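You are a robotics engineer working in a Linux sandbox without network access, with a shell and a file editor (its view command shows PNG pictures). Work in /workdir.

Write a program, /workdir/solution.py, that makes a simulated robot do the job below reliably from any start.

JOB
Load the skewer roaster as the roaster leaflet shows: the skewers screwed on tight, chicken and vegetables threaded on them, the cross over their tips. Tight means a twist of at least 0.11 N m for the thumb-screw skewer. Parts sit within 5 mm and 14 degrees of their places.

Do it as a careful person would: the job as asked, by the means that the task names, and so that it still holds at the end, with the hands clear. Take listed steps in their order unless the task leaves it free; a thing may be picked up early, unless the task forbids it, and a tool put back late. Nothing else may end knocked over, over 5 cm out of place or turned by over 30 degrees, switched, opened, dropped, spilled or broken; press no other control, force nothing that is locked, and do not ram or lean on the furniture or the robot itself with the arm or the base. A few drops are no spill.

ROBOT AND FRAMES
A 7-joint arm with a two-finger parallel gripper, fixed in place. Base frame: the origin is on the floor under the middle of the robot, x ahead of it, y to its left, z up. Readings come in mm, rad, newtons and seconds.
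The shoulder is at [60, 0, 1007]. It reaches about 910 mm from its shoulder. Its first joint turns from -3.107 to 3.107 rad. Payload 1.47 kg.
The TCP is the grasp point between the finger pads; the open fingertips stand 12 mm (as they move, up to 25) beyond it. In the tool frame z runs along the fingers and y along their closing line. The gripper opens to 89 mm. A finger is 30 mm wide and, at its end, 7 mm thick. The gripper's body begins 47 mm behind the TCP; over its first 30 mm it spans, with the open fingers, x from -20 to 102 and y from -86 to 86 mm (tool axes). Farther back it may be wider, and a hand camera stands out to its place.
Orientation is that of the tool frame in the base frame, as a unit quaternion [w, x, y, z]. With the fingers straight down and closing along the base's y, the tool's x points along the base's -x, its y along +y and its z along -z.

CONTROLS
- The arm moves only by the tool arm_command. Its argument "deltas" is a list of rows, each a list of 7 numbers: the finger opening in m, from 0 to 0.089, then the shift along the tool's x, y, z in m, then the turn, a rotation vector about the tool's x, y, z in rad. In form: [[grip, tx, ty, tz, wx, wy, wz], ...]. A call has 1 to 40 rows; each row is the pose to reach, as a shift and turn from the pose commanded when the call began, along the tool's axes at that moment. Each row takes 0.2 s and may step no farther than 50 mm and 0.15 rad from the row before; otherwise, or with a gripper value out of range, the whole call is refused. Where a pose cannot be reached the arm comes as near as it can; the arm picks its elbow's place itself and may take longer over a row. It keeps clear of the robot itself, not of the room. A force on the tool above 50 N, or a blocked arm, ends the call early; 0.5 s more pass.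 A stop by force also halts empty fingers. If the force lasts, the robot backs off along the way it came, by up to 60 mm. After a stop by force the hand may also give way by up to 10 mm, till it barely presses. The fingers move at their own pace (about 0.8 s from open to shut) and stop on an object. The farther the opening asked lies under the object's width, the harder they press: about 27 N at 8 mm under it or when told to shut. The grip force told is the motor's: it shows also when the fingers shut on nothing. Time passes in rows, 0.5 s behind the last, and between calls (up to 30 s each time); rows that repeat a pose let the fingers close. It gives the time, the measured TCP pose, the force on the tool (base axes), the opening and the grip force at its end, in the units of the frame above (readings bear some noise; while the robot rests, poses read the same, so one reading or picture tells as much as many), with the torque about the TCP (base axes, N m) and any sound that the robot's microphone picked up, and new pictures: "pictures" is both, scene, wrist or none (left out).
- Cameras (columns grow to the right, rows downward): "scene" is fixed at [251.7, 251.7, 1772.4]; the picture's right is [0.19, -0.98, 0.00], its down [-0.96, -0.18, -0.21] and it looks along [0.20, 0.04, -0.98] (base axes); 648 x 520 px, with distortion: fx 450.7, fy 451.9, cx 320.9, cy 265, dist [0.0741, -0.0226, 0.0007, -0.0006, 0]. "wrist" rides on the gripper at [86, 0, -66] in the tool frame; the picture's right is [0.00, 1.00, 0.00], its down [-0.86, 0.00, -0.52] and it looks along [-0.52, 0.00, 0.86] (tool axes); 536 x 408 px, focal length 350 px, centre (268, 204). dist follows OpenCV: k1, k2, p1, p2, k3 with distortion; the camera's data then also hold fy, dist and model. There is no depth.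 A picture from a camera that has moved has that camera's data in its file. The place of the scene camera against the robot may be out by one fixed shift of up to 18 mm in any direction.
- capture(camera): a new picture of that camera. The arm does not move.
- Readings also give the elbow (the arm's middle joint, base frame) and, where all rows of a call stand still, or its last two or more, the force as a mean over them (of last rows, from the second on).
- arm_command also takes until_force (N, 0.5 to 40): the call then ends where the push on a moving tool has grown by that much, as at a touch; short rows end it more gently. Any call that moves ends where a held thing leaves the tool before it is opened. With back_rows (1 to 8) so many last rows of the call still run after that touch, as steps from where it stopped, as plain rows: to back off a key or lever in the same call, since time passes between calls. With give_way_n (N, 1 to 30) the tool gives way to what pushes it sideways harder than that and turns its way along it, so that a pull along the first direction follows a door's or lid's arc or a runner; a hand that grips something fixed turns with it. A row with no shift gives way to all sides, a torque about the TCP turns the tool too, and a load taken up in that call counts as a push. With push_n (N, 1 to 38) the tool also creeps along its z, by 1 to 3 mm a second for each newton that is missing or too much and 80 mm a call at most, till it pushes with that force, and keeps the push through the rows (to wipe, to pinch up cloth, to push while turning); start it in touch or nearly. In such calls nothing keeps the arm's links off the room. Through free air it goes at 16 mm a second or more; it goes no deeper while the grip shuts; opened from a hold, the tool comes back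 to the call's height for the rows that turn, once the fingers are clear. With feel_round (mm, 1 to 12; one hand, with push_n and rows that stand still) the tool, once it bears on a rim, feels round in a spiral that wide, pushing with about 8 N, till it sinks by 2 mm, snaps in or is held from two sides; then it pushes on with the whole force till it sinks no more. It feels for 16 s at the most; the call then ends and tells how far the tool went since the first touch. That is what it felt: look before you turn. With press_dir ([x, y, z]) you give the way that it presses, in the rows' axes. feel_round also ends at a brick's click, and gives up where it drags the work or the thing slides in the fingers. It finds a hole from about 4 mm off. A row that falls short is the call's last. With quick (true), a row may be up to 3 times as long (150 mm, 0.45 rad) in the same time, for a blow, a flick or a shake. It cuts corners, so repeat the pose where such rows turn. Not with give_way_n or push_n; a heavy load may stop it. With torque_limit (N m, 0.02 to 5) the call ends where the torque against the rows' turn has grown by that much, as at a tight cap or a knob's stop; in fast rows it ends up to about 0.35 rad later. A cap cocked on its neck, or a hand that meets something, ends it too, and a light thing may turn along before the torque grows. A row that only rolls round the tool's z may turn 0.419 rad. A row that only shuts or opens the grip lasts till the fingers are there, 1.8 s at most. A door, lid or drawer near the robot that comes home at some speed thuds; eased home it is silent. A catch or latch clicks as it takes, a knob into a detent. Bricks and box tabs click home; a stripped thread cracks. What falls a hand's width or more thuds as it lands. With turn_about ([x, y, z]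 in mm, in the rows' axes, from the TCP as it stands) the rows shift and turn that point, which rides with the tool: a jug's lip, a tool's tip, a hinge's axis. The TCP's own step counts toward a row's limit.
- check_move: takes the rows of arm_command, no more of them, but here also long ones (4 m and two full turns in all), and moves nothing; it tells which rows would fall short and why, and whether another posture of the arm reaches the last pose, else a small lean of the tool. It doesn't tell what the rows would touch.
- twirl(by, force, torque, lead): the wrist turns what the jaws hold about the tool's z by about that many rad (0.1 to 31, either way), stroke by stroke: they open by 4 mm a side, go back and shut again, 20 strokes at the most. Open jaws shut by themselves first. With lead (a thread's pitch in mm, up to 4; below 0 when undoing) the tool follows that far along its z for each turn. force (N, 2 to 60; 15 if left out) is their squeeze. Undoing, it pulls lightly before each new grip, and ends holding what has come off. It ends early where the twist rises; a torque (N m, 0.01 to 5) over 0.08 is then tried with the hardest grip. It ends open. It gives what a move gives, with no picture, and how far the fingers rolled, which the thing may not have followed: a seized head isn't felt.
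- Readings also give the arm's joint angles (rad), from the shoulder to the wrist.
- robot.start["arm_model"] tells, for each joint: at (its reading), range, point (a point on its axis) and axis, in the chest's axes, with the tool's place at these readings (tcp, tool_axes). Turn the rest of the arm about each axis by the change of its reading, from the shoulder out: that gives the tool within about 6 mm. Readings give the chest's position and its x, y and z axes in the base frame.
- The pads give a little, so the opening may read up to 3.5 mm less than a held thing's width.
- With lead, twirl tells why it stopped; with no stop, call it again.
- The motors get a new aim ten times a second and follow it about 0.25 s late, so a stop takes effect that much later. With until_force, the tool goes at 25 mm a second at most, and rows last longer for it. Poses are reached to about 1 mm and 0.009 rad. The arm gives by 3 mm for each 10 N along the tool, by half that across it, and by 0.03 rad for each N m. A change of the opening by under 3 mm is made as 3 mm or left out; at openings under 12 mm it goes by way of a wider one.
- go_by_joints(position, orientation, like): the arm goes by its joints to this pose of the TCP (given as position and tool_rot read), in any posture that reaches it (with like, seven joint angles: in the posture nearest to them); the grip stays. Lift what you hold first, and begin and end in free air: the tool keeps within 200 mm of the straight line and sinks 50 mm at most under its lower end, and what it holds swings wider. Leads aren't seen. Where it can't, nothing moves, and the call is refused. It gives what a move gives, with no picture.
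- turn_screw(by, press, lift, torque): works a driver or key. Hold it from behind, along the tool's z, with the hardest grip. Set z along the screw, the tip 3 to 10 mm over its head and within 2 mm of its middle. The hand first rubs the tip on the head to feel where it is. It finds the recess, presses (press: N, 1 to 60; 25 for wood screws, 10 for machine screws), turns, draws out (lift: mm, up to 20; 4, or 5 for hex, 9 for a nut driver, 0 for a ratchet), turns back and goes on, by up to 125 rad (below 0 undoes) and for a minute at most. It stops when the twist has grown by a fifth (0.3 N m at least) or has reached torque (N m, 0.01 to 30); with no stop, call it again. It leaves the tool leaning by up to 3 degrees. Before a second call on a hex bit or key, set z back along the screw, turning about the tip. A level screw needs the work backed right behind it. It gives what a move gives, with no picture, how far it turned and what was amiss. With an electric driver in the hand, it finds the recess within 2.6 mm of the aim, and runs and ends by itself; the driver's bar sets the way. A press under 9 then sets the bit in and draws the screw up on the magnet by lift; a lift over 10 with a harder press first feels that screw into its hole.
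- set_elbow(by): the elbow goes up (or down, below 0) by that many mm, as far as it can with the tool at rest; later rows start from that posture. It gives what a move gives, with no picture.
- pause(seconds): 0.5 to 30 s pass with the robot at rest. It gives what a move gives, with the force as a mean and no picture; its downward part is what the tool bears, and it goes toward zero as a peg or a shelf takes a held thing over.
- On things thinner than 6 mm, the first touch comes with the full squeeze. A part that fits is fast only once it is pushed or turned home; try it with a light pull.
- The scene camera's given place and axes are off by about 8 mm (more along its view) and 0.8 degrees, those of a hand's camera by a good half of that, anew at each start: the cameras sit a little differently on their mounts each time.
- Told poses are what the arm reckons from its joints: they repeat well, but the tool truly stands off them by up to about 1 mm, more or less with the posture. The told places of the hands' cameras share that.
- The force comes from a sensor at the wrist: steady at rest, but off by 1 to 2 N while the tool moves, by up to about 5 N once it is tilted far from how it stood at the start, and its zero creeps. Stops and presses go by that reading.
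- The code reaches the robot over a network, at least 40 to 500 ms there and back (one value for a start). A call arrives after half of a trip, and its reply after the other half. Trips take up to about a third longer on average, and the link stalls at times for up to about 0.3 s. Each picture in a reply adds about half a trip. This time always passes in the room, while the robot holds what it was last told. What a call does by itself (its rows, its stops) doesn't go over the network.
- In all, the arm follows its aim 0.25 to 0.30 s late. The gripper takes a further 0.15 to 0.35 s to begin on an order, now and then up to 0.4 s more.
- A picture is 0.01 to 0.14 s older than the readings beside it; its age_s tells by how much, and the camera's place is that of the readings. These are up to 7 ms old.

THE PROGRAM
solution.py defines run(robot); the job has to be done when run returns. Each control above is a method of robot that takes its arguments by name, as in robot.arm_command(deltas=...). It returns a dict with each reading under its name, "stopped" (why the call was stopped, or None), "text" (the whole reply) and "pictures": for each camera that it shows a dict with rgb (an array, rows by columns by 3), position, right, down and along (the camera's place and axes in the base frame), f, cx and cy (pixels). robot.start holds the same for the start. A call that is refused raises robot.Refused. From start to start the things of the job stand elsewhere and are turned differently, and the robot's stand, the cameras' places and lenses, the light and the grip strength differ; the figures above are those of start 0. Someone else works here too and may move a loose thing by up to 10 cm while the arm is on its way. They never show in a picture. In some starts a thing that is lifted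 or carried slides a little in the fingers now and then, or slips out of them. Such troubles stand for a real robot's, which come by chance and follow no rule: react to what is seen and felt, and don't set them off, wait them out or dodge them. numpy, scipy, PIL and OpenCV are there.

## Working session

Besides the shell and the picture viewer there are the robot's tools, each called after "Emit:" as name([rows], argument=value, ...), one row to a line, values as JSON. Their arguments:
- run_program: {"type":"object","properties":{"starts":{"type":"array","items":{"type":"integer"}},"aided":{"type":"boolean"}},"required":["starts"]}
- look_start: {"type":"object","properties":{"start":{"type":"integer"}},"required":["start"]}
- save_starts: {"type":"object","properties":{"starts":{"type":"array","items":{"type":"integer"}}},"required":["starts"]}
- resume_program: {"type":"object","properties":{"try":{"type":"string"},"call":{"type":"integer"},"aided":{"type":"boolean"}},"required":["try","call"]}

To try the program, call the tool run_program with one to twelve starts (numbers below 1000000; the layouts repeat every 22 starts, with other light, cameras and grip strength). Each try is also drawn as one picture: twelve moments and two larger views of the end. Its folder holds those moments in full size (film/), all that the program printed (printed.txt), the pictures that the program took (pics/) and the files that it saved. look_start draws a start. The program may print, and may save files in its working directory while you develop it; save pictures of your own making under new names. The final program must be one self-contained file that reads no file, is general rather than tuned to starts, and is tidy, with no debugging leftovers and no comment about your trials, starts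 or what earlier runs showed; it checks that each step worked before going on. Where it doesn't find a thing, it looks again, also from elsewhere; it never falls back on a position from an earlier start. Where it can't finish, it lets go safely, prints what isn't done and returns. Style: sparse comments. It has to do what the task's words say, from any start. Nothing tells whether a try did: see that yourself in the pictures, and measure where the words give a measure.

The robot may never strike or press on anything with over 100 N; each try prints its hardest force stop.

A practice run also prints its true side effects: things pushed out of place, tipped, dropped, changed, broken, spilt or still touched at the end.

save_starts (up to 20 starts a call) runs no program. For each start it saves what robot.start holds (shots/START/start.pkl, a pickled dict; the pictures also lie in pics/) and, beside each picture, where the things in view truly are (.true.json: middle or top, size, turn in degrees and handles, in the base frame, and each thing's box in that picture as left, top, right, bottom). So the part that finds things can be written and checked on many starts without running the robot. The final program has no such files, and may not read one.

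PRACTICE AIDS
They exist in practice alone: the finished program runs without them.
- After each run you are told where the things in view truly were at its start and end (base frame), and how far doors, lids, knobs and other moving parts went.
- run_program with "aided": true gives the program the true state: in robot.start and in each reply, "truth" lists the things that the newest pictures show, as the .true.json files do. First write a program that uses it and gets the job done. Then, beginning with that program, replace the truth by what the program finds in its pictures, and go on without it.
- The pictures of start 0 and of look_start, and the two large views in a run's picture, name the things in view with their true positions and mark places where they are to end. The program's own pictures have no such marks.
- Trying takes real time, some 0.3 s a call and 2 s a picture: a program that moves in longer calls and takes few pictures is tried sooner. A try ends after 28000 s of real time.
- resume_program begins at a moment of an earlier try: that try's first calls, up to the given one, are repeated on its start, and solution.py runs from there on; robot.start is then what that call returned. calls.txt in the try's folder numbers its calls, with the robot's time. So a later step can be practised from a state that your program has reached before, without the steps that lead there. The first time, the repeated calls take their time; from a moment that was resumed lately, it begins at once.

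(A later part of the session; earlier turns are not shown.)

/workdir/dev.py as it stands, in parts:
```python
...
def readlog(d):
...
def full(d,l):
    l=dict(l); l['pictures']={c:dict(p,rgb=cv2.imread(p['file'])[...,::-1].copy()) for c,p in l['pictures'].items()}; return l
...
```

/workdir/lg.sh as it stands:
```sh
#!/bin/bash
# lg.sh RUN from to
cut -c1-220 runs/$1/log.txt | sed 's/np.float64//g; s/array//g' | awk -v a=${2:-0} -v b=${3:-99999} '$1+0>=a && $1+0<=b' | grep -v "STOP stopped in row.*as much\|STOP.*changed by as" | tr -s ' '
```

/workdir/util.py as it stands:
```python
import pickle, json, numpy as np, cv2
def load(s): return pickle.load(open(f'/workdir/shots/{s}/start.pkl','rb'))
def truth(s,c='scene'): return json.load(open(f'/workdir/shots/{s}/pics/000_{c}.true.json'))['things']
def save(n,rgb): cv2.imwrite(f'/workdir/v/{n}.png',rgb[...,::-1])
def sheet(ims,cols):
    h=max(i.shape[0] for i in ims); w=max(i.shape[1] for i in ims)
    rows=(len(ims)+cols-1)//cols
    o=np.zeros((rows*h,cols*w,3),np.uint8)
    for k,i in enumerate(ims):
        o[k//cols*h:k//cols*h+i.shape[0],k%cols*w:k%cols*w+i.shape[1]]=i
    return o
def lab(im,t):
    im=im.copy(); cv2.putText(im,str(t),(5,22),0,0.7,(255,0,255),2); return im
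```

Emit:
run_program(starts=[2,41,42,43,45,47,48,49,50,51,53,54], aided=true)

```text
start 2: the program ran to its end; ended at 566 s after 197 calls; force stops 2, the hardest at 67 N; side effects: none; picture: runs/017_start2/film.png
truly, at the start (base frame, mm): spiced chicken chunk middle [472.0, 513.0, 758.0], turned 26.0 degrees; spiced chicken chunk middle [570.0, 598.0, 754.0], turned 91.0 degrees; red pepper chunk middle [557.0, 437.0, 752.0], turned -45.0 degrees; spiced chicken chunk middle [341.0, 447.0, 758.0], turned -165.0 degrees; spiced chicken chunk middle [455.0, 441.0, 758.0], turned 20.0 degrees; courgette round middle [458.0, 338.0, 752.0], turned -25.0 degrees; spiced chicken chunk middle [320.0, 525.0, 754.0], turned -159.0 degrees; spiced chicken chunk middle [405.0, 391.0, 758.0], turned 45.0 degrees; courgette round middle [409.0, 288.0, 752.0], turned -5.0 degrees; spiced chicken chunk middle [303.0, 395.0, 758.0], turned 30.0 degrees; spiced chicken chunk middle [356.0, 342.0, 758.0], turned 70.0 degrees; red pepper chunk middle [508.0, 387.0, 752.0], turned 15.0 degrees; top cross middle [832.0, 104.0, 761.0], turned -47.0 degrees; thumb-screw skewer middle [672.0, 22.0, 800.0], turned -47.0 degrees; thumb-screw skewer middle [740.0, -51.0, 800.0], turned -47.0 degrees; thumb-screw skewer middle [721.0, 68.0, 800.0], turned -47.0 degrees
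truly, at the end (base frame, mm): spiced chicken chunk middle [472.0, 513.0, 758.0], turned 26.0 degrees; spiced chicken chunk middle [570.0, 598.0, 754.0], turned 91.0 degrees; red pepper chunk middle [557.0, 437.0, 752.0], turned -45.0 degrees; spiced chicken chunk middle [341.0, 447.0, 758.0], turned -165.0 degrees; spiced chicken chunk middle [455.0, 441.0, 758.0], turned 20.0 degrees; courgette round middle [458.0, 338.0, 752.0], turned -25.0 degrees; spiced chicken chunk middle [320.0, 525.0, 754.0], turned -159.0 degrees; spiced chicken chunk middle [405.0, 391.0, 758.0], turned 45.0 degrees; courgette round middle [409.0, 288.0, 752.0], turned -5.0 degrees; spiced chicken chunk middle [303.0, 395.0, 758.0], turned 30.0 degrees; spiced chicken chunk middle [356.0, 342.0, 758.0], turned 70.0 degrees; red pepper chunk middle [508.0, 387.0, 752.0], turned 15.0 degrees; top cross middle [832.0, 104.0, 761.0], turned -47.0 degrees; thumb-screw skewer middle [612.0, 288.0, 814.0], turned -158.0 degrees; thumb-screw skewer middle [694.0, 240.0, 762.0], turned -77.0 degrees; thumb-screw skewer middle [556.0, 231.0, 807.0], turned 120.0 degrees
Stopped, since no skewer was found within reach. Not done: the skewers, the first chicken, the vegetables, the second chicken, the cross.

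start 41: the program ran to its end; ended at 1160 s after 452 calls; force stops 0; side effects: none; picture: runs/017_start41/film.png
truly, at the start (base frame, mm): spiced chicken chunk middle [202.0, 585.0, 758.0], turned 152.0 degrees; spiced chicken chunk middle [363.0, 631.0, 758.0], turned -5.0 degrees; red pepper chunk middle [416.0, 578.0, 752.0], turned -45.0 degrees; spiced chicken chunk middle [272.0, 641.0, 758.0], turned 40.0 degrees; spiced chicken chunk middle [313.0, 582.0, 758.0], turned 20.0 degrees; courgette round middle [317.0, 479.0, 752.0], turned -25.0 degrees; spiced chicken chunk middle [226.0, 727.0, 754.0], turned -64.0 degrees; spiced chicken chunk middle [248.0, 523.0, 758.0], turned -9.0 degrees; courgette round middle [261.0, 422.0, 752.0], turned 94.0 degrees; spiced chicken chunk middle [88.0, 577.0, 754.0], turned -29.0 degrees; spiced chicken chunk middle [208.0, 468.0, 758.0], turned -167.0 degrees; red pepper chunk middle [366.0, 529.0, 752.0], turned 15.0 degrees; top cross middle [677.0, 252.0, 761.0], turned -44.0 degrees; thumb-screw skewer middle [521.0, 161.0, 800.0], turned -44.0 degrees; thumb-screw skewer middle [594.0, 92.0, 800.0], turned -44.0 degrees; thumb-screw skewer middle [568.0, 210.0, 800.0], turned -44.0 degrees
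truly, at the end (base frame, mm): spiced chicken chunk middle [528.0, 374.0, 827.0], turned 134.0 degrees; spiced chicken chunk middle [472.0, 430.0, 783.0], turned -47.0 degrees; red pepper chunk middle [472.0, 317.0, 805.0], turned -43.0 degrees; spiced chicken chunk middle [472.0, 431.0, 827.0], turned 46.0 degrees; spiced chicken chunk middle [415.0, 374.0, 783.0], turned -44.0 degrees; courgette round middle [529.0, 373.0, 805.0], turned -78.0 degrees; spiced chicken chunk middle [472.0, 318.0, 827.0], turned -134.0 degrees; spiced chicken chunk middle [528.0, 374.0, 783.0], turned -42.0 degrees; courgette round middle [415.0, 373.0, 805.0], turned 61.0 degrees; spiced chicken chunk middle [415.0, 374.0, 827.0], turned -47.0 degrees; spiced chicken chunk middle [471.0, 317.0, 783.0], turned 135.0 degrees; red pepper chunk middle [471.0, 430.0, 805.0], turned 43.0 degrees; top cross middle [472.0, 373.0, 858.0], turned -45.0 degrees; thumb-screw skewer middle [415.0, 374.0, 807.0], turned 138.0 degrees; thumb-screw skewer middle [471.0, 317.0, 807.0], turned 129.0 degrees; thumb-screw skewer middle [471.0, 430.0, 807.0], turned 118.0 degrees
The roaster is loaded.

start 42: the program ran to its end; ended at 778 s after 269 calls; force stops 6, the hardest at 75 N; side effects: none; picture: runs/017_start42/film.png
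truly, at the start (base frame, mm): spiced chicken chunk middle [219.0, 594.0, 758.0], turned 178.0 degrees; spiced chicken chunk middle [292.0, 561.0, 758.0], turned -5.0 degrees; red pepper chunk middle [345.0, 508.0, 752.0], turned -45.0 degrees; spiced chicken chunk middle [299.0, 645.0, 754.0], turned -143.0 degrees; spiced chicken chunk middle [268.0, 491.0, 758.0], turned -118.0 degrees; courgette round middle [246.0, 409.0, 752.0], turned -25.0 degrees; spiced chicken chunk middle [82.0, 455.0, 758.0], turned -148.0 degrees; spiced chicken chunk middle [193.0, 462.0, 758.0], turned 45.0 degrees; courgette round middle [210.0, 351.0, 752.0], turned 55.0 degrees; spiced chicken chunk middle [111.0, 599.0, 754.0], turned 107.0 degrees; spiced chicken chunk middle [144.0, 412.0, 758.0], turned 70.0 degrees; red pepper chunk middle [322.0, 447.0, 752.0], turned 119.0 degrees; top cross middle [615.0, 157.0, 761.0], turned -42.0 degrees; thumb-screw skewer middle [463.0, 61.0, 800.0], turned -42.0 degrees; thumb-screw skewer middle [537.0, -6.0, 800.0], turned -42.0 degrees; thumb-screw skewer middle [508.0, 112.0, 800.0], turned -42.0 degrees
truly, at the end (base frame, mm): spiced chicken chunk middle [219.0, 594.0, 758.0], turned 178.0 degrees; spiced chicken chunk middle [292.0, 561.0, 758.0], turned -5.0 degrees; red pepper chunk middle [345.0, 508.0, 752.0], turned -45.0 degrees; spiced chicken chunk middle [299.0, 645.0, 754.0], turned -143.0 degrees; spiced chicken chunk middle [268.0, 491.0, 758.0], turned -118.0 degrees; courgette round middle [246.0, 409.0, 752.0], turned -25.0 degrees; spiced chicken chunk middle [82.0, 455.0, 758.0], turned -148.0 degrees; spiced chicken chunk middle [193.0, 462.0, 758.0], turned 45.0 degrees; courgette round middle [210.0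, 351.0, 752.0], turned 55.0 degrees; spiced chicken chunk middle [111.0, 599.0, 754.0], turned 107.0 degrees; spiced chicken chunk middle [144.0, 412.0, 758.0], turned 70.0 degrees; red pepper chunk middle [322.0, 447.0, 752.0], turned 119.0 degrees; top cross middle [615.0, 157.0, 761.0], turned -42.0 degrees; thumb-screw skewer middle [401.0, 359.0, 807.0], turned 139.0 degrees; thumb-screw skewer middle [411.0, 312.0, 802.0], turned -1.0 degrees; thumb-screw skewer middle [343.0, 304.0, 807.0], turned 134.0 degrees
Stopped, since the arm was stopped: stopped in row 26: the force on the tool passed its limit at 60 N (the readings are from after the stop); the commanded pose is now the measured one. Not done: the skewers, the first chicken, the vegetables, the second chicken, the cross.

start 43: the program ran to its end; ended at 1374 s after 520 calls; force stops 0; side effects: none; picture: runs/017_start43/film.png
truly, at the start (base frame, mm): spiced chicken chunk middle [600.0, 352.0, 754.0], turned 135.0 degrees; spiced chicken chunk middle [637.0, 222.0, 754.0], turned 76.0 degrees; red pepper chunk middle [553.0, 115.0, 752.0], turned -90.0 degrees; spiced chicken chunk middle [483.0, 190.0, 758.0], turned -25.0 degrees; courgette round middle [413.0, 115.0, 752.0], turned -70.0 degrees; spiced chicken chunk middle [486.0, 354.0, 754.0], turned -40.0 degrees; spiced chicken chunk middle [413.0, 190.0, 758.0], turned 0.0 degrees; courgette round middle [343.0, 115.0, 752.0], turned -50.0 degrees; spiced chicken chunk middle [489.0, 255.0, 758.0], turned 164.0 degrees; spiced chicken chunk middle [343.0, 190.0, 758.0], turned 25.0 degrees; red pepper chunk middle [483.0, 115.0, 752.0], turned -30.0 degrees; top cross middle [506.0, -333.0, 761.0],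 turned -87.0 degrees; thumb-screw skewer middle [330.0, -294.0, 800.0], turned -87.0 degrees; thumb-screw skewer middle [337.0, -394.0, 800.0], turned -87.0 degrees; thumb-screw skewer middle [398.0, -290.0, 800.0], turned -87.0 degrees; thumb-screw skewer middle [404.0, -390.0, 800.0], turned -87.0 degrees
truly, at the end (base frame, mm): spiced chicken chunk middle [487.0, -109.0, 827.0], turned 88.0 degrees; spiced chicken chunk middle [489.0, -29.0, 827.0], turned -88.0 degrees; red pepper chunk middle [409.0, -109.0, 805.0], turned 177.0 degrees; spiced chicken chunk middle [409.0, -109.0, 827.0], turned 85.0 degrees; spiced chicken chunk middle [409.0, -29.0, 783.0], turned -88.0 degrees; courgette round middle [409.0, -30.0, 805.0], turned -116.0 degrees; spiced chicken chunk middle [408.0, -28.0, 827.0], turned -77.0 degrees; spiced chicken chunk middle [489.0, -29.0, 783.0], turned 4.0 degrees; courgette round middle [487.0, -109.0, 805.0], turned -82.0 degrees; spiced chicken chunk middle [489.0, -110.0, 783.0], turned 91.0 degrees; spiced chicken chunk middle [408.0, -109.0, 783.0], turned 3.0 degrees; red pepper chunk middle [488.0, -29.0, 805.0], turned -1.0 degrees; top cross middle [449.0, -68.0, 858.0], turned -90.0 degrees; thumb-screw skewer middle [489.0, -29.0, 807.0], turned 101.0 degrees; thumb-screw skewer middle [488.0, -109.0, 807.0], turned 99.0 degrees; thumb-screw skewer middle [409.0, -29.0, 807.0], turned 96.0 degrees
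The roaster is loaded.

start 45: the program ran to its end; ended at 1506 s after 515 calls; force stops 0; side effects: none; picture: runs/017_start45/film.png
truly, at the start (base frame, mm): spiced chicken chunk middle [553.0, 165.0, 758.0], turned -90.0 degrees; spiced chicken chunk middle [553.0, 90.0, 758.0], turned -50.0 degrees; red pepper chunk middle [717.0, 200.0, 748.0], turned -103.0 degrees; spiced chicken chunk middle [620.0, 106.0, 754.0], turned 162.0 degrees; spiced chicken chunk middle [483.0, 90.0, 758.0], turned -25.0 degrees; courgette round middle [411.0, 35.0, 752.0], turned 7.0 degrees; spiced chicken chunk middle [405.0, 245.0, 754.0], turned -81.0 degrees; spiced chicken chunk middle [413.0, 90.0, 758.0], turned 0.0 degrees; courgette round middle [323.0, 17.0, 752.0], turned 66.0 degrees; spiced chicken chunk middle [343.0, 192.0, 758.0], turned -115.0 degrees; spiced chicken chunk middle [343.0, 90.0, 758.0], turned 25.0 degrees; red pepper chunk middle [483.0, 0.0, 752.0], turned -79.0 degrees; top cross middle [506.0, -425.0, 761.0], turned -94.0 degrees; thumb-screw skewer middle [337.0, -362.0, 800.0], turned -94.0 degrees; thumb-screw skewer middle [330.0, -462.0, 800.0], turned -94.0 degrees; thumb-screw skewer middle [405.0, -367.0, 800.0], turned -94.0 degrees
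truly, at the end (base frame, mm): spiced chicken chunk middle [408.0, -130.0, 827.0], turned -91.0 degrees; spiced chicken chunk middle [407.0, -209.0, 783.0], turned -83.0 degrees; red pepper chunk middle [408.0, -210.0, 805.0], turned -90.0 degrees; spiced chicken chunk middle [488.0, -130.0, 827.0], turned 178.0 degrees; spiced chicken chunk middle [489.0, -130.0, 783.0], turned 3.0 degrees; courgette round middle [409.0, -130.0, 805.0], turned -25.0 degrees; spiced chicken chunk middle [405.0, 245.0, 754.0], turned -81.0 degrees; spiced chicken chunk middle [487.0, -210.0, 783.0], turned -86.0 degrees; courgette round middle [488.0, -210.0, 805.0], turned 33.0 degrees; spiced chicken chunk middle [408.0, -209.0, 827.0], turned -179.0 degrees; spiced chicken chunk middle [408.0, -129.0, 783.0], turned 3.0 degrees; red pepper chunk middle [488.0, -130.0, 805.0], turned -91.0 degrees; top cross middle [506.0, -425.0, 761.0], turned -94.0 degrees; thumb-screw skewer middle [488.0, -130.0, 807.0], turned 79.0 degrees; thumb-screw skewer middle [488.0, -210.0, 807.0], turned 77.0 degrees; white tray middle [448.0, 92.0, 745.0], turned -90.0 degrees
Stopped, since the fingers met something over the chicken. Not done: the second chicken, the cross.

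start 47: the program ran to its end; ended at 1172 s after 460 calls; force stops 0; side effects: none; picture: runs/017_start47/film.png
truly, at the start (base frame, mm): spiced chicken chunk middle [273.0, 567.0, 758.0], turned -43.0 degrees; spiced chicken chunk middle [328.0, 516.0, 758.0], turned -3.0 degrees; red pepper chunk middle [383.0, 465.0, 752.0], turned -43.0 degrees; spiced chicken chunk middle [148.0, 419.0, 758.0], turned -103.0 degrees; spiced chicken chunk middle [281.0, 464.0, 758.0], turned 22.0 degrees; courgette round middle [289.0, 362.0, 752.0], turned -23.0 degrees; spiced chicken chunk middle [228.0, 657.0, 754.0], turned -87.0 degrees; spiced chicken chunk middle [233.0, 413.0, 758.0], turned 47.0 degrees; courgette round middle [241.0, 311.0, 752.0], turned -3.0 degrees; spiced chicken chunk middle [73.0, 499.0, 754.0], turned -101.0 degrees; spiced chicken chunk middle [186.0, 361.0, 758.0], turned 72.0 degrees; red pepper chunk middle [338.0, 427.0, 752.0], turned -6.0 degrees; top cross middle [657.0, 114.0, 761.0], turned -49.0 degrees; thumb-screw skewer middle [494.0, 37.0, 800.0], turned -49.0 degrees; thumb-screw skewer middle [560.0, -38.0, 800.0], turned -49.0 degrees; thumb-screw skewer middle [545.0, 82.0, 800.0], turned -49.0 degrees
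truly, at the end (base frame, mm): spiced chicken chunk middle [436.0, 323.0, 827.0], turned -140.0 degrees; spiced chicken chunk middle [493.0, 267.0, 827.0], turned -129.0 degrees; red pepper chunk middle [437.0, 211.0, 805.0], turned 44.0 degrees; spiced chicken chunk middle [437.0, 211.0, 783.0], turned -141.0 degrees; spiced chicken chunk middle [380.0, 268.0, 783.0], turned 56.0 degrees; courgette round middle [493.0, 267.0, 805.0], turned -82.0 degrees; spiced chicken chunk middle [437.0, 211.0, 827.0], turned -135.0 degrees; spiced chicken chunk middle [493.0, 267.0, 783.0], turned 46.0 degrees; courgette round middle [381.0, 268.0, 805.0], turned 1.0 degrees; spiced chicken chunk middle [380.0, 268.0, 827.0], turned -135.0 degrees; spiced chicken chunk middle [437.0, 324.0, 783.0], turned 46.0 degrees; red pepper chunk middle [438.0, 324.0, 805.0], turned 39.0 degrees; top cross middle [438.0, 268.0, 858.0], turned -46.0 degrees; thumb-screw skewer middle [380.0, 267.0, 807.0], turned 135.0 degrees; thumb-screw skewer middle [493.0, 267.0, 807.0], turned 130.0 degrees; thumb-screw skewer middle [437.0, 324.0, 807.0], turned 126.0 degrees
The roaster is loaded.

start 48: the program ran to its end; ended at 1267 s after 445 calls; force stops 0; side effects: none; picture: runs/017_start48/film.png
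truly, at the start (base frame, mm): spiced chicken chunk middle [597.0, 250.0, 754.0], turned 118.0 degrees; spiced chicken chunk middle [681.0, 113.0, 754.0], turned 73.0 degrees; red pepper chunk middle [538.0, 72.0, 752.0], turned 118.0 degrees; spiced chicken chunk middle [534.0, 165.0, 758.0], turned 6.0 degrees; spiced chicken chunk middle [475.0, 81.0, 758.0], turned -25.0 degrees; courgette round middle [405.0, 6.0, 752.0], turned -70.0 degrees; spiced chicken chunk middle [468.0, 249.0, 754.0], turned 27.0 degrees; spiced chicken chunk middle [405.0, 81.0, 758.0], turned 0.0 degrees; courgette round middle [335.0, 6.0, 752.0], turned -50.0 degrees; spiced chicken chunk middle [413.0, 144.0, 758.0], turned -83.0 degrees; spiced chicken chunk middle [335.0, 81.0, 758.0], turned 25.0 degrees; red pepper chunk middle [475.0, 6.0, 752.0], turned -30.0 degrees; top cross middle [488.0, -446.0, 761.0], turned 94.0 degrees; thumb-screw skewer middle [329.0, -355.0, 800.0], turned -93.0 degrees; thumb-screw skewer middle [325.0, -455.0, 800.0], turned -93.0 degrees; thumb-screw skewer middle [397.0, -359.0, 800.0], turned -93.0 degrees
truly, at the end (base frame, mm): spiced chicken chunk middle [407.0, -208.0, 827.0], turned 89.0 degrees; spiced chicken chunk middle [488.0, -129.0, 827.0], turned 98.0 degrees; red pepper chunk middle [408.0, -208.0, 805.0], turned 88.0 degrees; spiced chicken chunk middle [487.0, -209.0, 827.0], turned 1.0 degrees; spiced chicken chunk middle [486.0, -128.0, 783.0], turned 0.0 degrees; courgette round middle [408.0, -129.0, 805.0], turned -118.0 degrees; spiced chicken chunk middle [407.0, -128.0, 827.0], turned 5.0 degrees; spiced chicken chunk middle [408.0, -209.0, 783.0], turned -86.0 degrees; courgette round middle [488.0, -209.0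, 805.0], turned -43.0 degrees; spiced chicken chunk middle [487.0, -209.0, 783.0], turned -90.0 degrees; spiced chicken chunk middle [408.0, -129.0, 783.0], turned 0.0 degrees; red pepper chunk middle [488.0, -128.0, 805.0], turned 1.0 degrees; top cross middle [447.0, -168.0, 858.0], turned 90.0 degrees; thumb-screw skewer middle [407.0, -129.0, 807.0], turned 90.0 degrees; thumb-screw skewer middle [407.0, -209.0, 807.0], turned 79.0 degrees; thumb-screw skewer middle [487.0, -129.0, 807.0], turned 82.0 degrees
The roaster is loaded.

start 49: the program ran to its end; ended at 588 s after 189 calls; force stops 0; side effects: none; picture: runs/017_start49/film.png
truly, at the start (base frame, mm): spiced chicken chunk middle [123.0, 621.0, 754.0], turned 171.0 degrees; spiced chicken chunk middle [287.0, 546.0, 758.0], turned -6.0 degrees; red pepper chunk middle [339.0, 492.0, 752.0], turned -46.0 degrees; spiced chicken chunk middle [184.0, 676.0, 754.0], turned -47.0 degrees; spiced chicken chunk middle [237.0, 497.0, 758.0], turned 19.0 degrees; courgette round middle [238.0, 394.0, 752.0], turned -26.0 degrees; spiced chicken chunk middle [10.0, 505.0, 754.0], turned -170.0 degrees; spiced chicken chunk middle [186.0, 448.0, 758.0], turned 44.0 degrees; courgette round middle [182.0, 325.0, 752.0], turned 6.0 degrees; spiced chicken chunk middle [66.0, 552.0, 754.0], turned -144.0 degrees; spiced chicken chunk middle [136.0, 400.0, 758.0], turned 69.0 degrees; red pepper chunk middle [308.0, 445.0, 752.0], turned -152.0 degrees; top cross middle [582.0, 192.0, 761.0], turned 131.0 degrees; thumb-screw skewer middle [462.0, 65.0, 800.0], turned -40.0 degrees; thumb-screw skewer middle [539.0, 1.0, 800.0], turned -40.0 degrees; thumb-screw skewer middle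 [506.0, 117.0, 800.0], turned -40.0 degrees
truly, at the end (base frame, mm): spiced chicken chunk middle [123.0, 621.0, 754.0], turned 171.0 degrees; spiced chicken chunk middle [287.0, 546.0, 758.0], turned -6.0 degrees; spiced chicken chunk middle [184.0, 676.0, 754.0], turned -47.0 degrees; spiced chicken chunk middle [237.0, 497.0, 758.0], turned 19.0 degrees; courgette round middle [238.0, 394.0, 752.0], turned -26.0 degrees; spiced chicken chunk middle [10.0, 505.0, 754.0], turned -170.0 degrees; spiced chicken chunk middle [186.0, 448.0, 758.0], turned 44.0 degrees; courgette round middle [182.0, 325.0, 752.0], turned 6.0 degrees; spiced chicken chunk middle [66.0, 552.0, 754.0], turned -144.0 degrees; spiced chicken chunk middle [136.0, 400.0, 758.0], turned 69.0 degrees; red pepper chunk middle [308.0, 445.0, 752.0], turned -152.0 degrees; top cross middle [582.0, 192.0, 761.0], turned 131.0 degrees; thumb-screw skewer middle [462.0, 65.0, 800.0], turned -40.0 degrees; thumb-screw skewer middle [539.0, 1.0, 800.0], turned -40.0 degrees; thumb-screw skewer middle [402.0, 303.0, 802.0], turned -3.0 degrees; thumb-screw skewer middle [583.0, 53.0, 800.0], turned -40.0 degrees
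Stopped, since the nut does not meet the stud. Not done: the skewers, the first chicken, the vegetables, the second chicken, the cross.

start 50: the program ran to its end; ended at 893 s after 318 calls; force stops 0; side effects: none; picture: runs/017_start50/film.png
truly, at the start (base frame, mm): spiced chicken chunk middle [416.0, 508.0, 758.0], turned -45.0 degrees; spiced chicken chunk middle [479.0, 462.0, 758.0], turned 49.0 degrees; red pepper chunk middle [522.0, 402.0, 752.0], turned -45.0 degrees; spiced chicken chunk middle [368.0, 472.0, 758.0], turned 78.0 degrees; spiced chicken chunk middle [419.0, 405.0, 758.0], turned 20.0 degrees; courgette round middle [423.0, 303.0, 752.0], turned -25.0 degrees; spiced chicken chunk middle [199.0, 402.0, 754.0], turned -175.0 degrees; spiced chicken chunk middle [370.0, 356.0, 758.0], turned 45.0 degrees; courgette round middle [373.0, 253.0, 752.0], turned -5.0 degrees; spiced chicken chunk middle [308.0, 409.0, 758.0], turned -161.0 degrees; spiced chicken chunk middle [341.0, 305.0, 758.0], turned 42.0 degrees; red pepper chunk middle [472.0, 352.0, 752.0], turned 15.0 degrees; top cross middle [797.0, 58.0, 761.0], turned 104.0 degrees; thumb-screw skewer middle [629.0, -26.0, 800.0], turned -42.0 degrees; thumb-screw skewer middle [704.0, -93.0, 800.0], turned -42.0 degrees; thumb-screw skewer middle [675.0, 25.0, 800.0], turned -42.0 degrees
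truly, at the end (base frame, mm): spiced chicken chunk middle [416.0, 508.0, 758.0], turned -45.0 degrees; spiced chicken chunk middle [479.0, 462.0, 758.0], turned 49.0 degrees; red pepper chunk middle [522.0, 402.0, 752.0], turned -45.0 degrees; spiced chicken chunk middle [368.0, 472.0, 758.0], turned 78.0 degrees; spiced chicken chunk middle [419.0, 405.0, 758.0], turned 20.0 degrees; courgette round middle [423.0, 303.0, 752.0], turned -25.0 degrees; spiced chicken chunk middle [199.0, 402.0, 754.0], turned -175.0 degrees; spiced chicken chunk middle [370.0, 356.0, 758.0], turned 45.0 degrees; courgette round middle [373.0, 253.0, 752.0], turned -5.0 degrees; spiced chicken chunk middle [634.0, 197.0, 783.0], turned -48.0 degrees; spiced chicken chunk middle [341.0, 306.0, 758.0], turned 42.0 degrees; red pepper chunk middle [472.0, 352.0, 752.0], turned 15.0 degrees; top cross middle [797.0, 58.0, 761.0], turned 104.0 degrees; thumb-screw skewer middle [520.0, 197.0, 807.0], turned 130.0 degrees; thumb-screw skewer middle [576.0, 140.0, 807.0], turned 126.0 degrees; thumb-screw skewer middle [577.0, 253.0, 807.0], turned 125.0 degrees
Stopped, since the fingers met something over the chicken. Not done: the first chicken, the vegetables, the second chicken, the cross.

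start 51: the program ran to its end; ended at 1995 s after 860 calls; force stops 0; side effects: none; picture: runs/017_start51/film.png
truly, at the start (base frame, mm): spiced chicken chunk middle [345.0, 578.0, 758.0], turned -45.0 degrees; spiced chicken chunk middle [443.0, 645.0, 754.0], turned -111.0 degrees; red pepper chunk middle [397.0, 526.0, 752.0], turned -135.0 degrees; spiced chicken chunk middle [218.0, 471.0, 758.0], turned -154.0 degrees; spiced chicken chunk middle [349.0, 476.0, 758.0], turned 20.0 degrees; courgette round middle [346.0, 395.0, 752.0], turned 140.0 degrees; spiced chicken chunk middle [229.0, 583.0, 754.0], turned 146.0 degrees; spiced chicken chunk middle [299.0, 426.0, 758.0], turned 45.0 degrees; courgette round middle [303.0, 324.0, 752.0], turned -5.0 degrees; spiced chicken chunk middle [280.0, 635.0, 754.0], turned -147.0 degrees; spiced chicken chunk middle [250.0, 377.0, 758.0], turned 70.0 degrees; red pepper chunk middle [402.0, 423.0, 752.0], turned 15.0 degrees; top cross middle [726.0, 122.0, 761.0], turned -46.0 degrees; thumb-screw skewer middle [566.0, 39.0, 800.0], turned -46.0 degrees; thumb-screw skewer middle [635.0, -34.0, 800.0], turned -46.0 degrees; thumb-screw skewer middle [615.0, 86.0, 800.0], turned -46.0 degrees
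truly, at the end (base frame, mm): spiced chicken chunk middle [506.0, 210.0, 783.0], turned -45.0 degrees; spiced chicken chunk middle [506.0, 210.0, 847.0], turned -154.0 degrees; red pepper chunk middle [515.0, 219.0, 816.0], turned -36.0 degrees; spiced chicken chunk middle [563.0, 267.0, 827.0], turned -141.0 degrees; spiced chicken chunk middle [506.0, 324.0, 783.0], turned 49.0 degrees; courgette round middle [563.0, 267.0, 805.0], turned 92.0 degrees; spiced chicken chunk middle [506.0, 324.0, 827.0], turned 140.0 degrees; spiced chicken chunk middle [450.0, 267.0, 783.0], turned -42.0 degrees; courgette round middle [450.0, 268.0, 805.0], turned -1.0 degrees; spiced chicken chunk middle [449.0, 268.0, 827.0], turned -133.0 degrees; spiced chicken chunk middle [562.0, 267.0, 783.0], turned 52.0 degrees; red pepper chunk middle [506.0, 323.0, 805.0], turned 63.0 degrees; top cross middle [731.0, 126.0, 761.0], turned -52.0 degrees; thumb-screw skewer middle [450.0, 267.0, 807.0], turned 127.0 degrees; thumb-screw skewer middle [506.0, 210.0, 807.0], turned 125.0 degrees; thumb-screw skewer middle [507.0, 324.0, 807.0], turned 126.0 degrees
Stopped, since the cross does not go over the tip. Not done: the cross.

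start 53: the program ran to its end; ended at 1224 s after 481 calls; force stops 0; side effects: none; picture: runs/017_start53/film.png
truly, at the start (base frame, mm): spiced chicken chunk middle [201.0, 699.0, 754.0], turned -147.0 degrees; spiced chicken chunk middle [455.0, 714.0, 754.0], turned 97.0 degrees; red pepper chunk middle [417.0, 573.0, 752.0], turned -45.0 degrees; spiced chicken chunk middle [137.0, 613.0, 754.0], turned 136.0 degrees; spiced chicken chunk middle [313.0, 594.0, 758.0], turned 127.0 degrees; courgette round middle [319.0, 473.0, 752.0], turned -25.0 degrees; spiced chicken chunk middle [212.0, 578.0, 758.0], turned 5.0 degrees; spiced chicken chunk middle [265.0, 526.0, 758.0], turned 45.0 degrees; courgette round middle [270.0, 423.0, 752.0], turned -5.0 degrees; spiced chicken chunk middle [163.0, 528.0, 758.0], turned 30.0 degrees; spiced chicken chunk middle [216.0, 476.0, 758.0], turned 70.0 degrees; red pepper chunk middle [368.0, 523.0, 752.0], turned 15.0 degrees; top cross middle [693.0, 237.0, 761.0], turned -51.0 degrees; thumb-screw skewer middle [528.0, 166.0, 800.0], turned -51.0 degrees; thumb-screw skewer middle [591.0, 89.0, 800.0], turned -51.0 degrees; thumb-screw skewer middle [580.0, 209.0, 800.0], turned -51.0 degrees
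truly, at the end (base frame, mm): spiced chicken chunk middle [414.0, 373.0, 827.0], turned -139.0 degrees; spiced chicken chunk middle [455.0, 714.0, 754.0], turned 97.0 degrees; red pepper chunk middle [470.0, 317.0, 805.0], turned -140.0 degrees; spiced chicken chunk middle [470.0, 430.0, 827.0], turned 134.0 degrees; spiced chicken chunk middle [415.0, 373.0, 783.0], turned 134.0 degrees; courgette round middle [527.0, 374.0, 805.0], turned -50.0 degrees; spiced chicken chunk middle [470.0, 316.0, 783.0], turned -50.0 degrees; spiced chicken chunk middle [528.0, 374.0, 783.0], turned 51.0 degrees; courgette round middle [414.0, 374.0, 805.0], turned -50.0 degrees; spiced chicken chunk middle [528.0, 374.0, 827.0], turned -46.0 degrees; spiced chicken chunk middle [470.0, 430.0, 783.0], turned 48.0 degrees; red pepper chunk middle [471.0, 430.0, 805.0], turned 48.0 degrees; top cross middle [693.0, 237.0, 761.0], turned -51.0 degrees; thumb-screw skewer middle [414.0, 373.0, 807.0], turned 123.0 degrees; thumb-screw skewer middle [471.0, 317.0, 807.0], turned 116.0 degrees; thumb-screw skewer middle [470.0, 430.0, 807.0], turned 119.0 degrees
Stopped, since no chicken was found within reach. Not done: the second chicken, the cross.

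start 54: the program ran to its end; ended at 1536 s after 634 calls; force stops 0; side effects: none; picture: runs/017_start54/film.png
truly, at the start (base frame, mm): spiced chicken chunk middle [290.0, 503.0, 754.0], turned 49.0 degrees; spiced chicken chunk middle [589.0, 558.0, 754.0], turned 28.0 degrees; red pepper chunk middle [495.0, 420.0, 752.0], turned 127.0 degrees; spiced chicken chunk middle [235.0, 360.0, 758.0], turned 30.0 degrees; spiced chicken chunk middle [419.0, 405.0, 758.0], turned 20.0 degrees; courgette round middle [423.0, 303.0, 752.0], turned -25.0 degrees; spiced chicken chunk middle [484.0, 531.0, 754.0], turned 142.0 degrees; spiced chicken chunk middle [370.0, 356.0, 758.0], turned 45.0 degrees; courgette round middle [373.0, 253.0, 752.0], turned -5.0 degrees; spiced chicken chunk middle [363.0, 565.0, 754.0], turned -105.0 degrees; spiced chicken chunk middle [329.0, 313.0, 758.0], turned 137.0 degrees; red pepper chunk middle [472.0, 352.0, 752.0], turned 15.0 degrees; top cross middle [793.0, 49.0, 761.0], turned -41.0 degrees; thumb-screw skewer middle [641.0, -48.0, 800.0], turned -41.0 degrees; thumb-screw skewer middle [716.0, -114.0, 800.0], turned -41.0 degrees; thumb-screw skewer middle [686.0, 3.0, 800.0], turned -41.0 degrees
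truly, at the end (base frame, mm): spiced chicken chunk middle [578.0, 254.0, 827.0], turned 43.0 degrees; spiced chicken chunk middle [589.0, 558.0, 754.0], turned 28.0 degrees; red pepper chunk middle [577.0, 141.0, 805.0], turned 133.0 degrees; spiced chicken chunk middle [633.0, 197.0, 827.0], turned 45.0 degrees; spiced chicken chunk middle [578.0, 254.0, 783.0], turned 47.0 degrees; courgette round middle [635.0, 197.0, 805.0], turned -17.0 degrees; spiced chicken chunk middle [577.0, 141.0, 783.0], turned 135.0 degrees; spiced chicken chunk middle [634.0, 197.0, 783.0], turned 50.0 degrees; courgette round middle [522.0, 198.0, 805.0], turned -20.0 degrees; spiced chicken chunk middle [521.0, 198.0, 827.0], turned -138.0 degrees; spiced chicken chunk middle [521.0, 198.0, 783.0], turned 133.0 degrees; red pepper chunk middle [578.0, 254.0, 805.0], turned 44.0 degrees; top cross middle [793.0, 49.0, 761.0], turned -41.0 degrees; thumb-screw skewer middle [521.0, 198.0, 807.0], turned 123.0 degrees; thumb-screw skewer middle [634.0, 196.0, 807.0], turned 135.0 degrees; thumb-screw skewer middle [578.0, 254.0, 807.0], turned 127.0 degrees
Stopped, since no chicken was found within reach. Not done: the second chicken, the cross.
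```

```bash
cd /workdir; for s in 2 42 49; do echo "#### $s"; ./lg.sh 017_start$s | grep -v "redo\|refine\|^[0-9]* track\|survey\|dish Fit" | cut -c1-190 | head -75; done
```

```text
#### 2
0 == find_dish
7 == take_stock
17 leaflet [802.33 330.69 739.28] 0.815 0.724
17 == screw_on 1
20 take [721.28 68.08 742.89] twist 0.0 lean 0.0 room 34.016 ERR [ 0.28 0.08 -1.11] -43
22 grip 4.9 26.1 [0.22 0.62 0.02]
23 in hand 0 [-0.03 -0.94 0.01] [] 0.774 grip 4.9 26.4 TRUE [-0.08 0.31 -1.09] tilt 0
26 in hand 1 [-0. 0.01 0.33] [] 0.903 grip 4.9 26.2 TRUE [ 0.08 0.22 -1.54] tilt 0
28 stud True [-0.32 0.45 0.09] [-0.54 0.25 99.33]
31 pull -0.5 [-0.28 0.74 -2.63] [-1.1 -0.1 -1.6]
44 == tighten 1
75 tighten 2.107 0.461 [0.04 0.11 0.11 0.12 0.12 0.14 0.12] zero 0.011 creep 0.002
91 tighten 2.391 0.1 [0.21 0.12] zero 0.002 creep 0.015
92 == screw_on 0
96 take [671.99 21.39 742.86] twist 0.0 lean 0.0 room 33.814 ERR [-0.01 -0.61 -1.14] -43
98 grip 4.9 26.3 [-0.09 0.11 0.65]
99 in hand 0 [-0.06 -0.45 0.01] [] 0.873 grip 4.9 26.5 TRUE [ 0.22 0.37 -1.75] tilt 0
102 in hand 1 [ 0. -0.01 -0.38] [] 0.774 grip 4.9 26.3 TRUE [-0.28 -0.48 -1.38] tilt 0
104 stud True [0.14 0.27 0.26] [-0.18 0.26 99.26]
107 pull -0.2 [ 2.39 1.93 -3.62] [ 1.2 1.7 -7. ]
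108 TROUBLE a move was refused: row 1 steps farther than a row can; nothing moved
111 == screw_on 0
115 take [740.51 -51.35 743.42] twist 0.0 lean 0.0 room 28.662 ERR [ 0.51 -0.35 -0.58] -43
117 grip 4.9 26.3 [ 0.19 -0.45 0.2 ]
118 in hand 0 [0.07 0.59 0.01] [] 0.823 grip 4.9 26.4 TRUE [-0.93 0.11 -0.19] tilt 0
121 STOP stopped in row 2: the force on the tool passed its limit at 67 N (the 
121 TROUBLE the arm was stopped: stopped in row 2: the force on the tool passed its limit at 67 N (the readings are from after the stop); the commanded pose is now the measured one
128 == screw_on 0
130 TROUBLE the skewer is not where it was
132 == screw_on 0
136 take [790.15 -4.86 743.24] twist 0.0 lean 0.15 room 70.414 ERR [ 96.15 -245.86 2.24] -10
138 grip 4.9 26.0 [ 0.18 0.54 -0.39]
139 in hand 0 [-0.01 -0.59 0.01] [] 0.879 grip 4.9 25.8 TRUE [-104.34 -244.11 31.08] tilt 86
146 take [613.6 232.51 744.71] twist 0.2 lean 0.0 room 14.634 ERR [ 1.6 -55.49 -13.29] -22
148 grip 4.9 26.7 [-0.2 0.09 -0.4 ]
149 in hand 0 [-0.29 -0.25 0. ] [] 0.855 grip 4.9 26.1 TRUE [-48.5 -31.32 2.28] tilt 0
150 STOP stopped in row 27: the force on the tool passed its limit at 59 N (the
150 TROUBLE the arm was stopped: stopped in row 27: the force on the tool passed its limit at 59 N (the readings are from after the stop); the commanded pose is now the measured one
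157 == screw_on 0
159 TROUBLE the skewer is not where it was
161 == screw_on 0
193 TROUBLE no skewer was found within reach
196 END calls 196 sim 565.6 cpu 59.216
#### 42
0 == find_dish
8 == take_stock
17 leaflet [575.25 434.41 739.36] 0.884 0.71
17 == screw_on 2
22 take [507.38 111.83 742.94] twist 0.0 lean 0.0 room 34.192 ERR [-0.62 -0.17 -1.06] 42
24 grip 4.9 26.4 [-0.58 0.37 -0.42]
26 in hand 0 [0.96 0.06 0.01] [] 0.761 grip 4.9 26.2 TRUE [ 0.3 0.38 -0.06] tilt 0
29 in hand 1 [ 0. -0. -0.38] [] 0.594 grip 4.9 25.9 TRUE [-1.57 -0.71 0.12] tilt 0
31 stud True [-0.1 0.08 0.75] [ 1.46 0.36 98.19]
34 pull -0.4 [-2.08 0.81 -1.8 ] [-1.2 0.3 -0.6]
48 == tighten 2
75 tighten 2.096 0.481 [0.05 0.01 0.13 0.06 0.15 0.14] zero -0.008 creep 0.028
91 tighten 2.402 0.1 [0.19 0.23] zero -0.022 creep 0.011
92 == screw_on 1
96 take [462.05 61.01 742.62] twist 0.0 lean 0.0 room 33.849 ERR [-0.95 0.01 -1.38] 42
98 grip 4.9 25.9 [-0.25 0.59 -0.21]
99 in hand 0 [ 0.85 -0.57 0. ] [] 0.862 grip 4.9 27.2 TRUE [ 0.47 -0.27 -1.35] tilt 0
102 in hand 1 [ 0. 0. -0.58] [] 0.677 grip 4.9 26.4 TRUE [-0.51 -0.67 -1. ] tilt 0
104 stud True [ 0.15 -0.06 0.14] [ 1. 0.25 98.2 ]
107 pull -0.1 [-3.07 2.27 -2.26] [-1.7 0.4 -0.5]
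120 == tighten 1
154 tighten -1.164 0.432 [0.06 0.11 0.14 0.12 0.13 0.13 0.16 0.21] zero 0.071 creep 0
155 == screw_on 3
160 take [581.86 45.23 742.68] twist 0.0 lean 0.0 room 32.643 ERR [44.86 51.23 -1.32] 42
162 grip 4.9 26.7 [-0.76 -0.33 0.13]
163 in hand 0 [ 1.3 0.21 -0. ] [] 0.788 grip 4.9 26.8 TRUE [-49.87 47.16 6.91] tilt 0
165 in hand 1 [-0. 0. -0.34] [] 0.761 grip 4.9 25.6 TRUE [55.99 55.49 19.99] tilt 0
167 stud True [-0.43 -0.09 0.47] [ 2.47 0.16 98.77]
170 pull -0.7 [-2.56 2.12 -1.86] [-1.6 2.5 -0.4]
171 TROUBLE a move was refused: row 1 steps farther than a row can; nothing moved
174 == screw_on 3
178 take [536.82 -5.7 743.12] twist 0.0 lean 0.0 room 85.446 ERR [-0.18 0.3 -0.88] 42
180 grip 4.9 26.5 [ 0.08 -0.2 -0. ]
181 in hand 0 [ 0.84 -0.02 -0.01] [] 0.776 grip 4.9 26.8 TRUE [ 0.21 0.43 -0.42] tilt 0
183 STOP stopped in row 9: the force on the tool passed its limit at 57 N (the 
183 TROUBLE the arm was stopped: stopped in row 9: the force on the tool passed its limit at 57 N (the readings are from after the stop); the commanded pose is now the measured one
189 == screw_on 3
192 take [405.23 308.29 744.75] twist 0.001 lean 0.0 room 17.032 ERR [-0.77 0.29 -1.25] 4
194 grip 4.9 26.5 [ 0.37 0.41 -0.44]
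196 in hand 0 [0.54 0.25 0. ] [] 0.8 grip 4.9 26.4 TRUE [-0.33 -0.04 -1.59] tilt 1
197 STOP stopped in row 26: the force on the tool passed its limit at 75 N (the
197 TROUBLE the arm was stopped: stopped in row 26: the force on the tool passed its limit at 75 N (the readings are from after the stop); the commanded pose is now the measured one
204 == screw_on 3
207 take [408.93 311.2 744.34] twist 0.001 lean 0.0 room 13.302 ERR [-1.07 0.2 -1.66] 3
209 grip 4.9 26.6 [ 0.47 -0.1 -0.03]
210 in hand 0 [ 0.35 0.47 -0. ] [] 0.682 grip 4.9 26.0 TRUE [ 0.57 0.45 -1.3 ] tilt 0
211 STOP stopped in row 26: the force on the tool passed its limit at 57 N (the
211 TROUBLE the arm was stopped: stopped in row 26: the force on the tool passed its limit at 57 N (the readings are from after the stop); the commanded pose is now the measured one
218 == screw_on 3
221 take [407.44 310.02 744.07] twist 0.0 lean 0.0 room 14.8 ERR [-0.56 0.02 -1.93] 4
223 grip 4.9 26.4 [-0.14 -0.02 -0.35]
225 in hand 0 [ 0.1 0.65 -0. ] [] 0.803 grip 4.9 26.6 TRUE [ 0.21 0.03 -1.52] tilt 0
226 STOP stopped in row 26: the force on the tool passed its limit at 75 N (the
226 TROUBLE the arm was stopped: stopped in row 26: the force on the tool passed its limit at 75 N (the readings are from after the stop); the commanded pose is now the measured one
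233 == screw_on 3
236 take [409.38 311.57 744.74] twist 0.0 lean 0.0 room 12.852 ERR [-0.62 0.57 -1.26] 3
238 grip 4.9 26.3 [ 0.42 -0.17 -0.12]
239 in hand 0 [-0.02 0.79 0.02] [] 0.6 grip 4.9 26.3 TRUE [ 0.92 0.44 -0.6 ] tilt 0
240 STOP stopped in row 27: the force on the tool passed its limit at 65 N (the
240 TROUBLE the arm was stopped: stopped in row 27: the force on the tool passed its limit at 65 N (the readings are from after the stop); the commanded pose is now the measured one
247 == screw_on 3
249 TROUBLE the skewer is not where it was
251 == screw_on 3
255 take [412.75 316.39 745.54] twist 0.2 lean 0.0 room 11.233 ERR [-0.25 0.39 -0.46] 3
257 grip 4.9 26.3 [-0.45 -0.39 -0.23]
259 in hand 0 [0.21 0.48 0.01] [] 0.538 grip 4.9 26.6 TRUE [ 0.13 0.64 -0.34] tilt 0
260 STOP stopped in row 26: the force on the tool passed its limit at 60 N (the
260 TROUBLE the arm was stopped: stopped in row 26: the force on the tool passed its limit at 60 N (the readings are from after the stop); the commanded pose is now the measured one
268 END calls 268 sim 777.6 cpu 39.421
#### 49
0 == find_dish
39 TROUBLE the dish was not found
42 == find_dish
51 == take_stock
63 leaflet [579.9 436.57 739.72] 0.987 0.703
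63 == screw_on 1
66 take [506.57 117.6 742.59] twist -0.001 lean 0.0 room 33.552 ERR [ 0.57 0.6 -1.41] 40
68 grip 4.8 19.5 [ 0.03 -0.1 0.22]
69 in hand 0 [ 0.16 -0.16 -0. ] [] 0.925 grip 4.8 19.2 TRUE [-0.87 0.92 -1.01] tilt 0
71 in hand 1 [-0.01 0.01 0.09] [] 0.879 grip 4.8 19.5 TRUE [ 0.98 -0.64 -1.84] tilt 0
73 stud False [-0.29 0.4 -4.52] [ 0.12 -0.06 99.3 ]
73 TROUBLE the nut does not meet the stud
81 == screw_on 1
84 take [401.47 303.33 744.47] twist -0.0 lean 0.0 room 98.995 ERR [ 0.47 1.33 -1.53] 13
86 grip 4.8 19.5 [-0.47 -0.33 -0.15]
87 in hand 0 [-0.53 -0.08 0.01] [] 0.833 grip 4.8 19.7 TRUE [-0.45 1.11 -1.32] tilt 0
88 in hand 1 [0.01 0.01 0.33] [] 0.939 grip 4.8 19.9 TRUE [ 0.39 -0.61 -1.75] tilt 0
90 stud False [-0.36 -0.32 -4.99] [ 0.49 -0.05 99.17]
90 TROUBLE the nut does not meet the stud
96 == screw_on 1
99 take [402.08 304.09 744.96] twist -0.0 lean 0.0 room 99.493 ERR [ 0.08 1.09 -1.04] 13
101 grip 4.8 19.3 [-0.58 -0.39 -0.15]
102 in hand 0 [-0.24 -0.04 -0. ] [] 0.788 grip 4.8 19.2 TRUE [-0.78 0.62 -1.05] tilt 0
104 in hand 1 [-0. 0.02 0.61] [] 0.892 grip 4.8 19.2 TRUE [-0.02 0.04 -0.93] tilt 0
106 stud False [-0.24 0.46 -5.47] [ 0.71 -0.03 99.45]
106 TROUBLE the nut does not meet the stud
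113 == screw_on 1
116 take [401.93 304.31 744.75] twist -0.0 lean 0.0 room 99.274 ERR [-0.07 1.31 -1.25] 12
118 grip 4.8 19.7 [ 0.47 -0.21 -0.03]
119 in hand 0 [-0.15 -0.07 -0.02] [] 0.848 grip 4.8 19.3 TRUE [-0.63 0.72 -0.59] tilt 0
120 in hand 1 [0. 0.01 0.42] [] 0.803 grip 4.8 19.6 TRUE [ 0.23 -0.57 -1.38] tilt 0
122 stud False [ 0.05 -0.69 -4.98] [-0.56 0.02 99.35]
122 TROUBLE the nut does not meet the stud
128 == screw_on 1
131 take [402.16 303.86 744.88] twist -0.0 lean 0.0 room 99.411 ERR [ 0.16 0.86 -1.12] 8
133 grip 4.8 19.6 [-0.16 -0.56 0.23]
134 in hand 0 [-0.29 0.28 -0.01] [] 0.833 grip 4.8 19.3 TRUE [-0.42 0.64 -1.1 ] tilt 0
135 in hand 1 [-0.01 0.01 0.03] [] 0.859 grip 4.8 19.7 TRUE [ 0.52 0.03 -1.32] tilt 1
137 stud False [-0.2 -0.46 -4.66] [ 0.7 -0.25 99.23]
137 TROUBLE the nut does not meet the stud
143 == screw_on 1
146 take [401.81 303.15 744.58] twist 0.0 lean 0.0 room 99.11 ERR [ 0.81 1.15 -1.42] 7
148 grip 4.8 19.3 [-0.41 0.15 0.23]
149 in hand 0 [-0.45 -0.29 0. ] [] 0.818 grip 4.8 19.9 TRUE [-0.96 0.38 -1.1 ] tilt 0
150 in hand 1 [0. 0. 3.43] [] 0.912 grip 4.8 19.7 TRUE [ 0.2 -0.62 -1.96] tilt 1
152 stud False [ 0.01 -0.05 -4.87] [ -0.06 0.17 102.65]
152 TROUBLE the nut does not meet the stud
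159 == screw_on 1
162 take [402.46 304.23 744.93] twist -0.0 lean 0.0 room 99.46 ERR [ 0.46 1.23 -1.07] 4
164 grip 4.8 19.4 [ 0.54 -0.03 -0.32]
165 in hand 0 [-0.48 0.24 -0. ] [] 0.803 grip 4.8 19.4 TRUE [-0.7 0.77 -0.72] tilt 0
166 in hand 1 [-0.01 0.01 0.14] [] 0.91 grip 4.8 19.4 TRUE [ 0.5 -0.82 -1.39] tilt 0
168 stud False [ 1.07 0.25 -4.93] [-0.57 0.19 98.81]
168 TROUBLE the nut does not meet the stud
174 == screw_on 1
177 take [402.34 304.41 744.93] twist -0.0 lean 0.0 room 99.454 ERR [ 0.34 1.41 -1.07] 4
179 grip 4.8 20.1 [ 0.46 0.29 -0.31]
180 in hand 0 [-0.07 0.08 0. ] [] 0.697 grip 4.8 18.8 TRUE [-0.68 0.98 -0.42] tilt 0
181 in hand 1 [-0. 0.01 0.6 ] [] 0.857 grip 4.8 19.6 TRUE [ 0.29 0.21 -1.56] tilt 1
183 stud False [ 0.23 -0.28 -5.21] [-0.28 -0.3 99.28]
183 TROUBLE the nut does not meet the stud
189 END calls 189 sim 587.5 cpu 48.468
```

```bash
cd /workdir && ./lg.sh 017_start49 0 75 | grep -v "redo" | cut -c1-200; python - <<'E'
from dev import *
d='017_start49'
L=readlog(d)
ims=[lab(full(d,l)['pictures']['wrist']['rgb'],l['n']) for l in L if 'wrist' in l['pictures'] and l['n'] in (3,4,5,6,7,8,70,71)][:6]
save('a',sheet(ims,3))
print([t for t in L[71]['truth'] if 'chunk' not in t['name']])
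E
```

```text
0 == find_dish
8 dish Fit(x=([402.3 , 303.38, 739.59, 1.14]), support=(0.7923371647509578), seen=np.int64(1305)) [0.81 2.86 2.55]
15 dish Fit(x=([402.26, 303.62, 739.82, 1.09]), support=(0.7956318252730109), seen=np.int64(1282)) [0.8 2.74 2.59]
21 dish Fit(x=([402.3 , 303.45, 739.86, 1.14]), support=(0.7980107115531752), seen=np.int64(1307)) [0.83 2.88 2.51]
27 dish Fit(x=([402.31, 303.45, 739.69, 1.14]), support=(0.7923664122137405), seen=np.int64(1310)) [0.78 2.76 2.61]
38 dish Fit(x=([402.38, 303.46, 739.41, 1.13]), support=(0.7906441717791411), seen=np.int64(1304)) [0.71 2.87 2.53]
39 TROUBLE the dish was not found
42 == find_dish
51 dish Fit(x=([402.34, 303.5 , 739.72, 1.14]), support=(0.8024408848207475), seen=np.int64(1311)) [0.73 2.86 2.54]
51 == take_stock
58 survey [209.97 520.5 739.72] ['ch', 'ch', 'co', 'ch', 'ch', 'ch', 'ch', 'pe', 'pe']
63 survey [594.72 86.49 739.72] ['sk', 'sk', 'sk', 'sk']
63 leaflet [579.9 436.57 739.72] 0.987 0.703
63 == screw_on 1
66 refine [-0.13 0.24 -0.23] 0.932 0.892 74
66 take [506.57 117.6 742.59] twist -0.001 lean 0.0 room 33.552 ERR [ 0.57 0.6 -1.41] 40
68 grip 4.8 19.5 [ 0.03 -0.1 0.22]
69 in hand 0 [ 0.16 -0.16 -0. ] [] 0.925 grip 4.8 19.2 TRUE [-0.87 0.92 -1.01] tilt 0
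71 track [-0.24 -0.18 -0.06 -0.01] 0.844 180
71 in hand 1 [-0.01 0.01 0.09] [] 0.879 grip 4.8 19.5 TRUE [ 0.98 -0.64 -1.84] tilt 0
73 stud False [-0.29 0.4 -4.52] [ 0.12 -0.06 99.3 ]
73 TROUBLE the nut does not meet the stud
[{'name': 'courgette round', 'centre': [238.0, 394.0, 752.0], 'size': [38.0, 38.0, 16.0], 'yaw': -26.0, 'tilt': 0, 'foot_top_z': [744.0, 760.0]}, {'name': 'courgette round', 'centre': [182.0, 325.0, 752.0], 'size': [38.0, 38.0, 16.0], 'yaw': 6.0, 'tilt': 0, 'foot_top_z': [744.0, 760.0]}, {'name': 'top cross', 'centre': [582.0, 192.0, 761.0], 'size': [114.0, 114.0, 34.0], 'yaw': 131.0, 'tilt': 0, 'foot_top_z': [744.0, 778.0]}, {'name': 'thumb-screw skewer', 'centre': [462.0, 65.0, 800.0], 'size': [26.0, 26.0, 112.0], 'yaw': -40.0, 'tilt': 0, 'foot_top_z': [744.0, 856.0]}, {'name': 'thumb-screw skewer', 'centre': [539.0, 1.0, 800.0], 'size': [26.0, 26.0, 112.0], 'yaw': -40.0, 'tilt': 0, 'foot_top_z': [744.0, 856.0]}, {'name': 'thumb-screw skewer', 'centre': [350.0, 326.0, 830.0], 'size': [26.0, 26.0, 112.0], 'yaw': 137.0, 'tilt': 0, 'foot_top_z': [773.0, 886.0]}]
```

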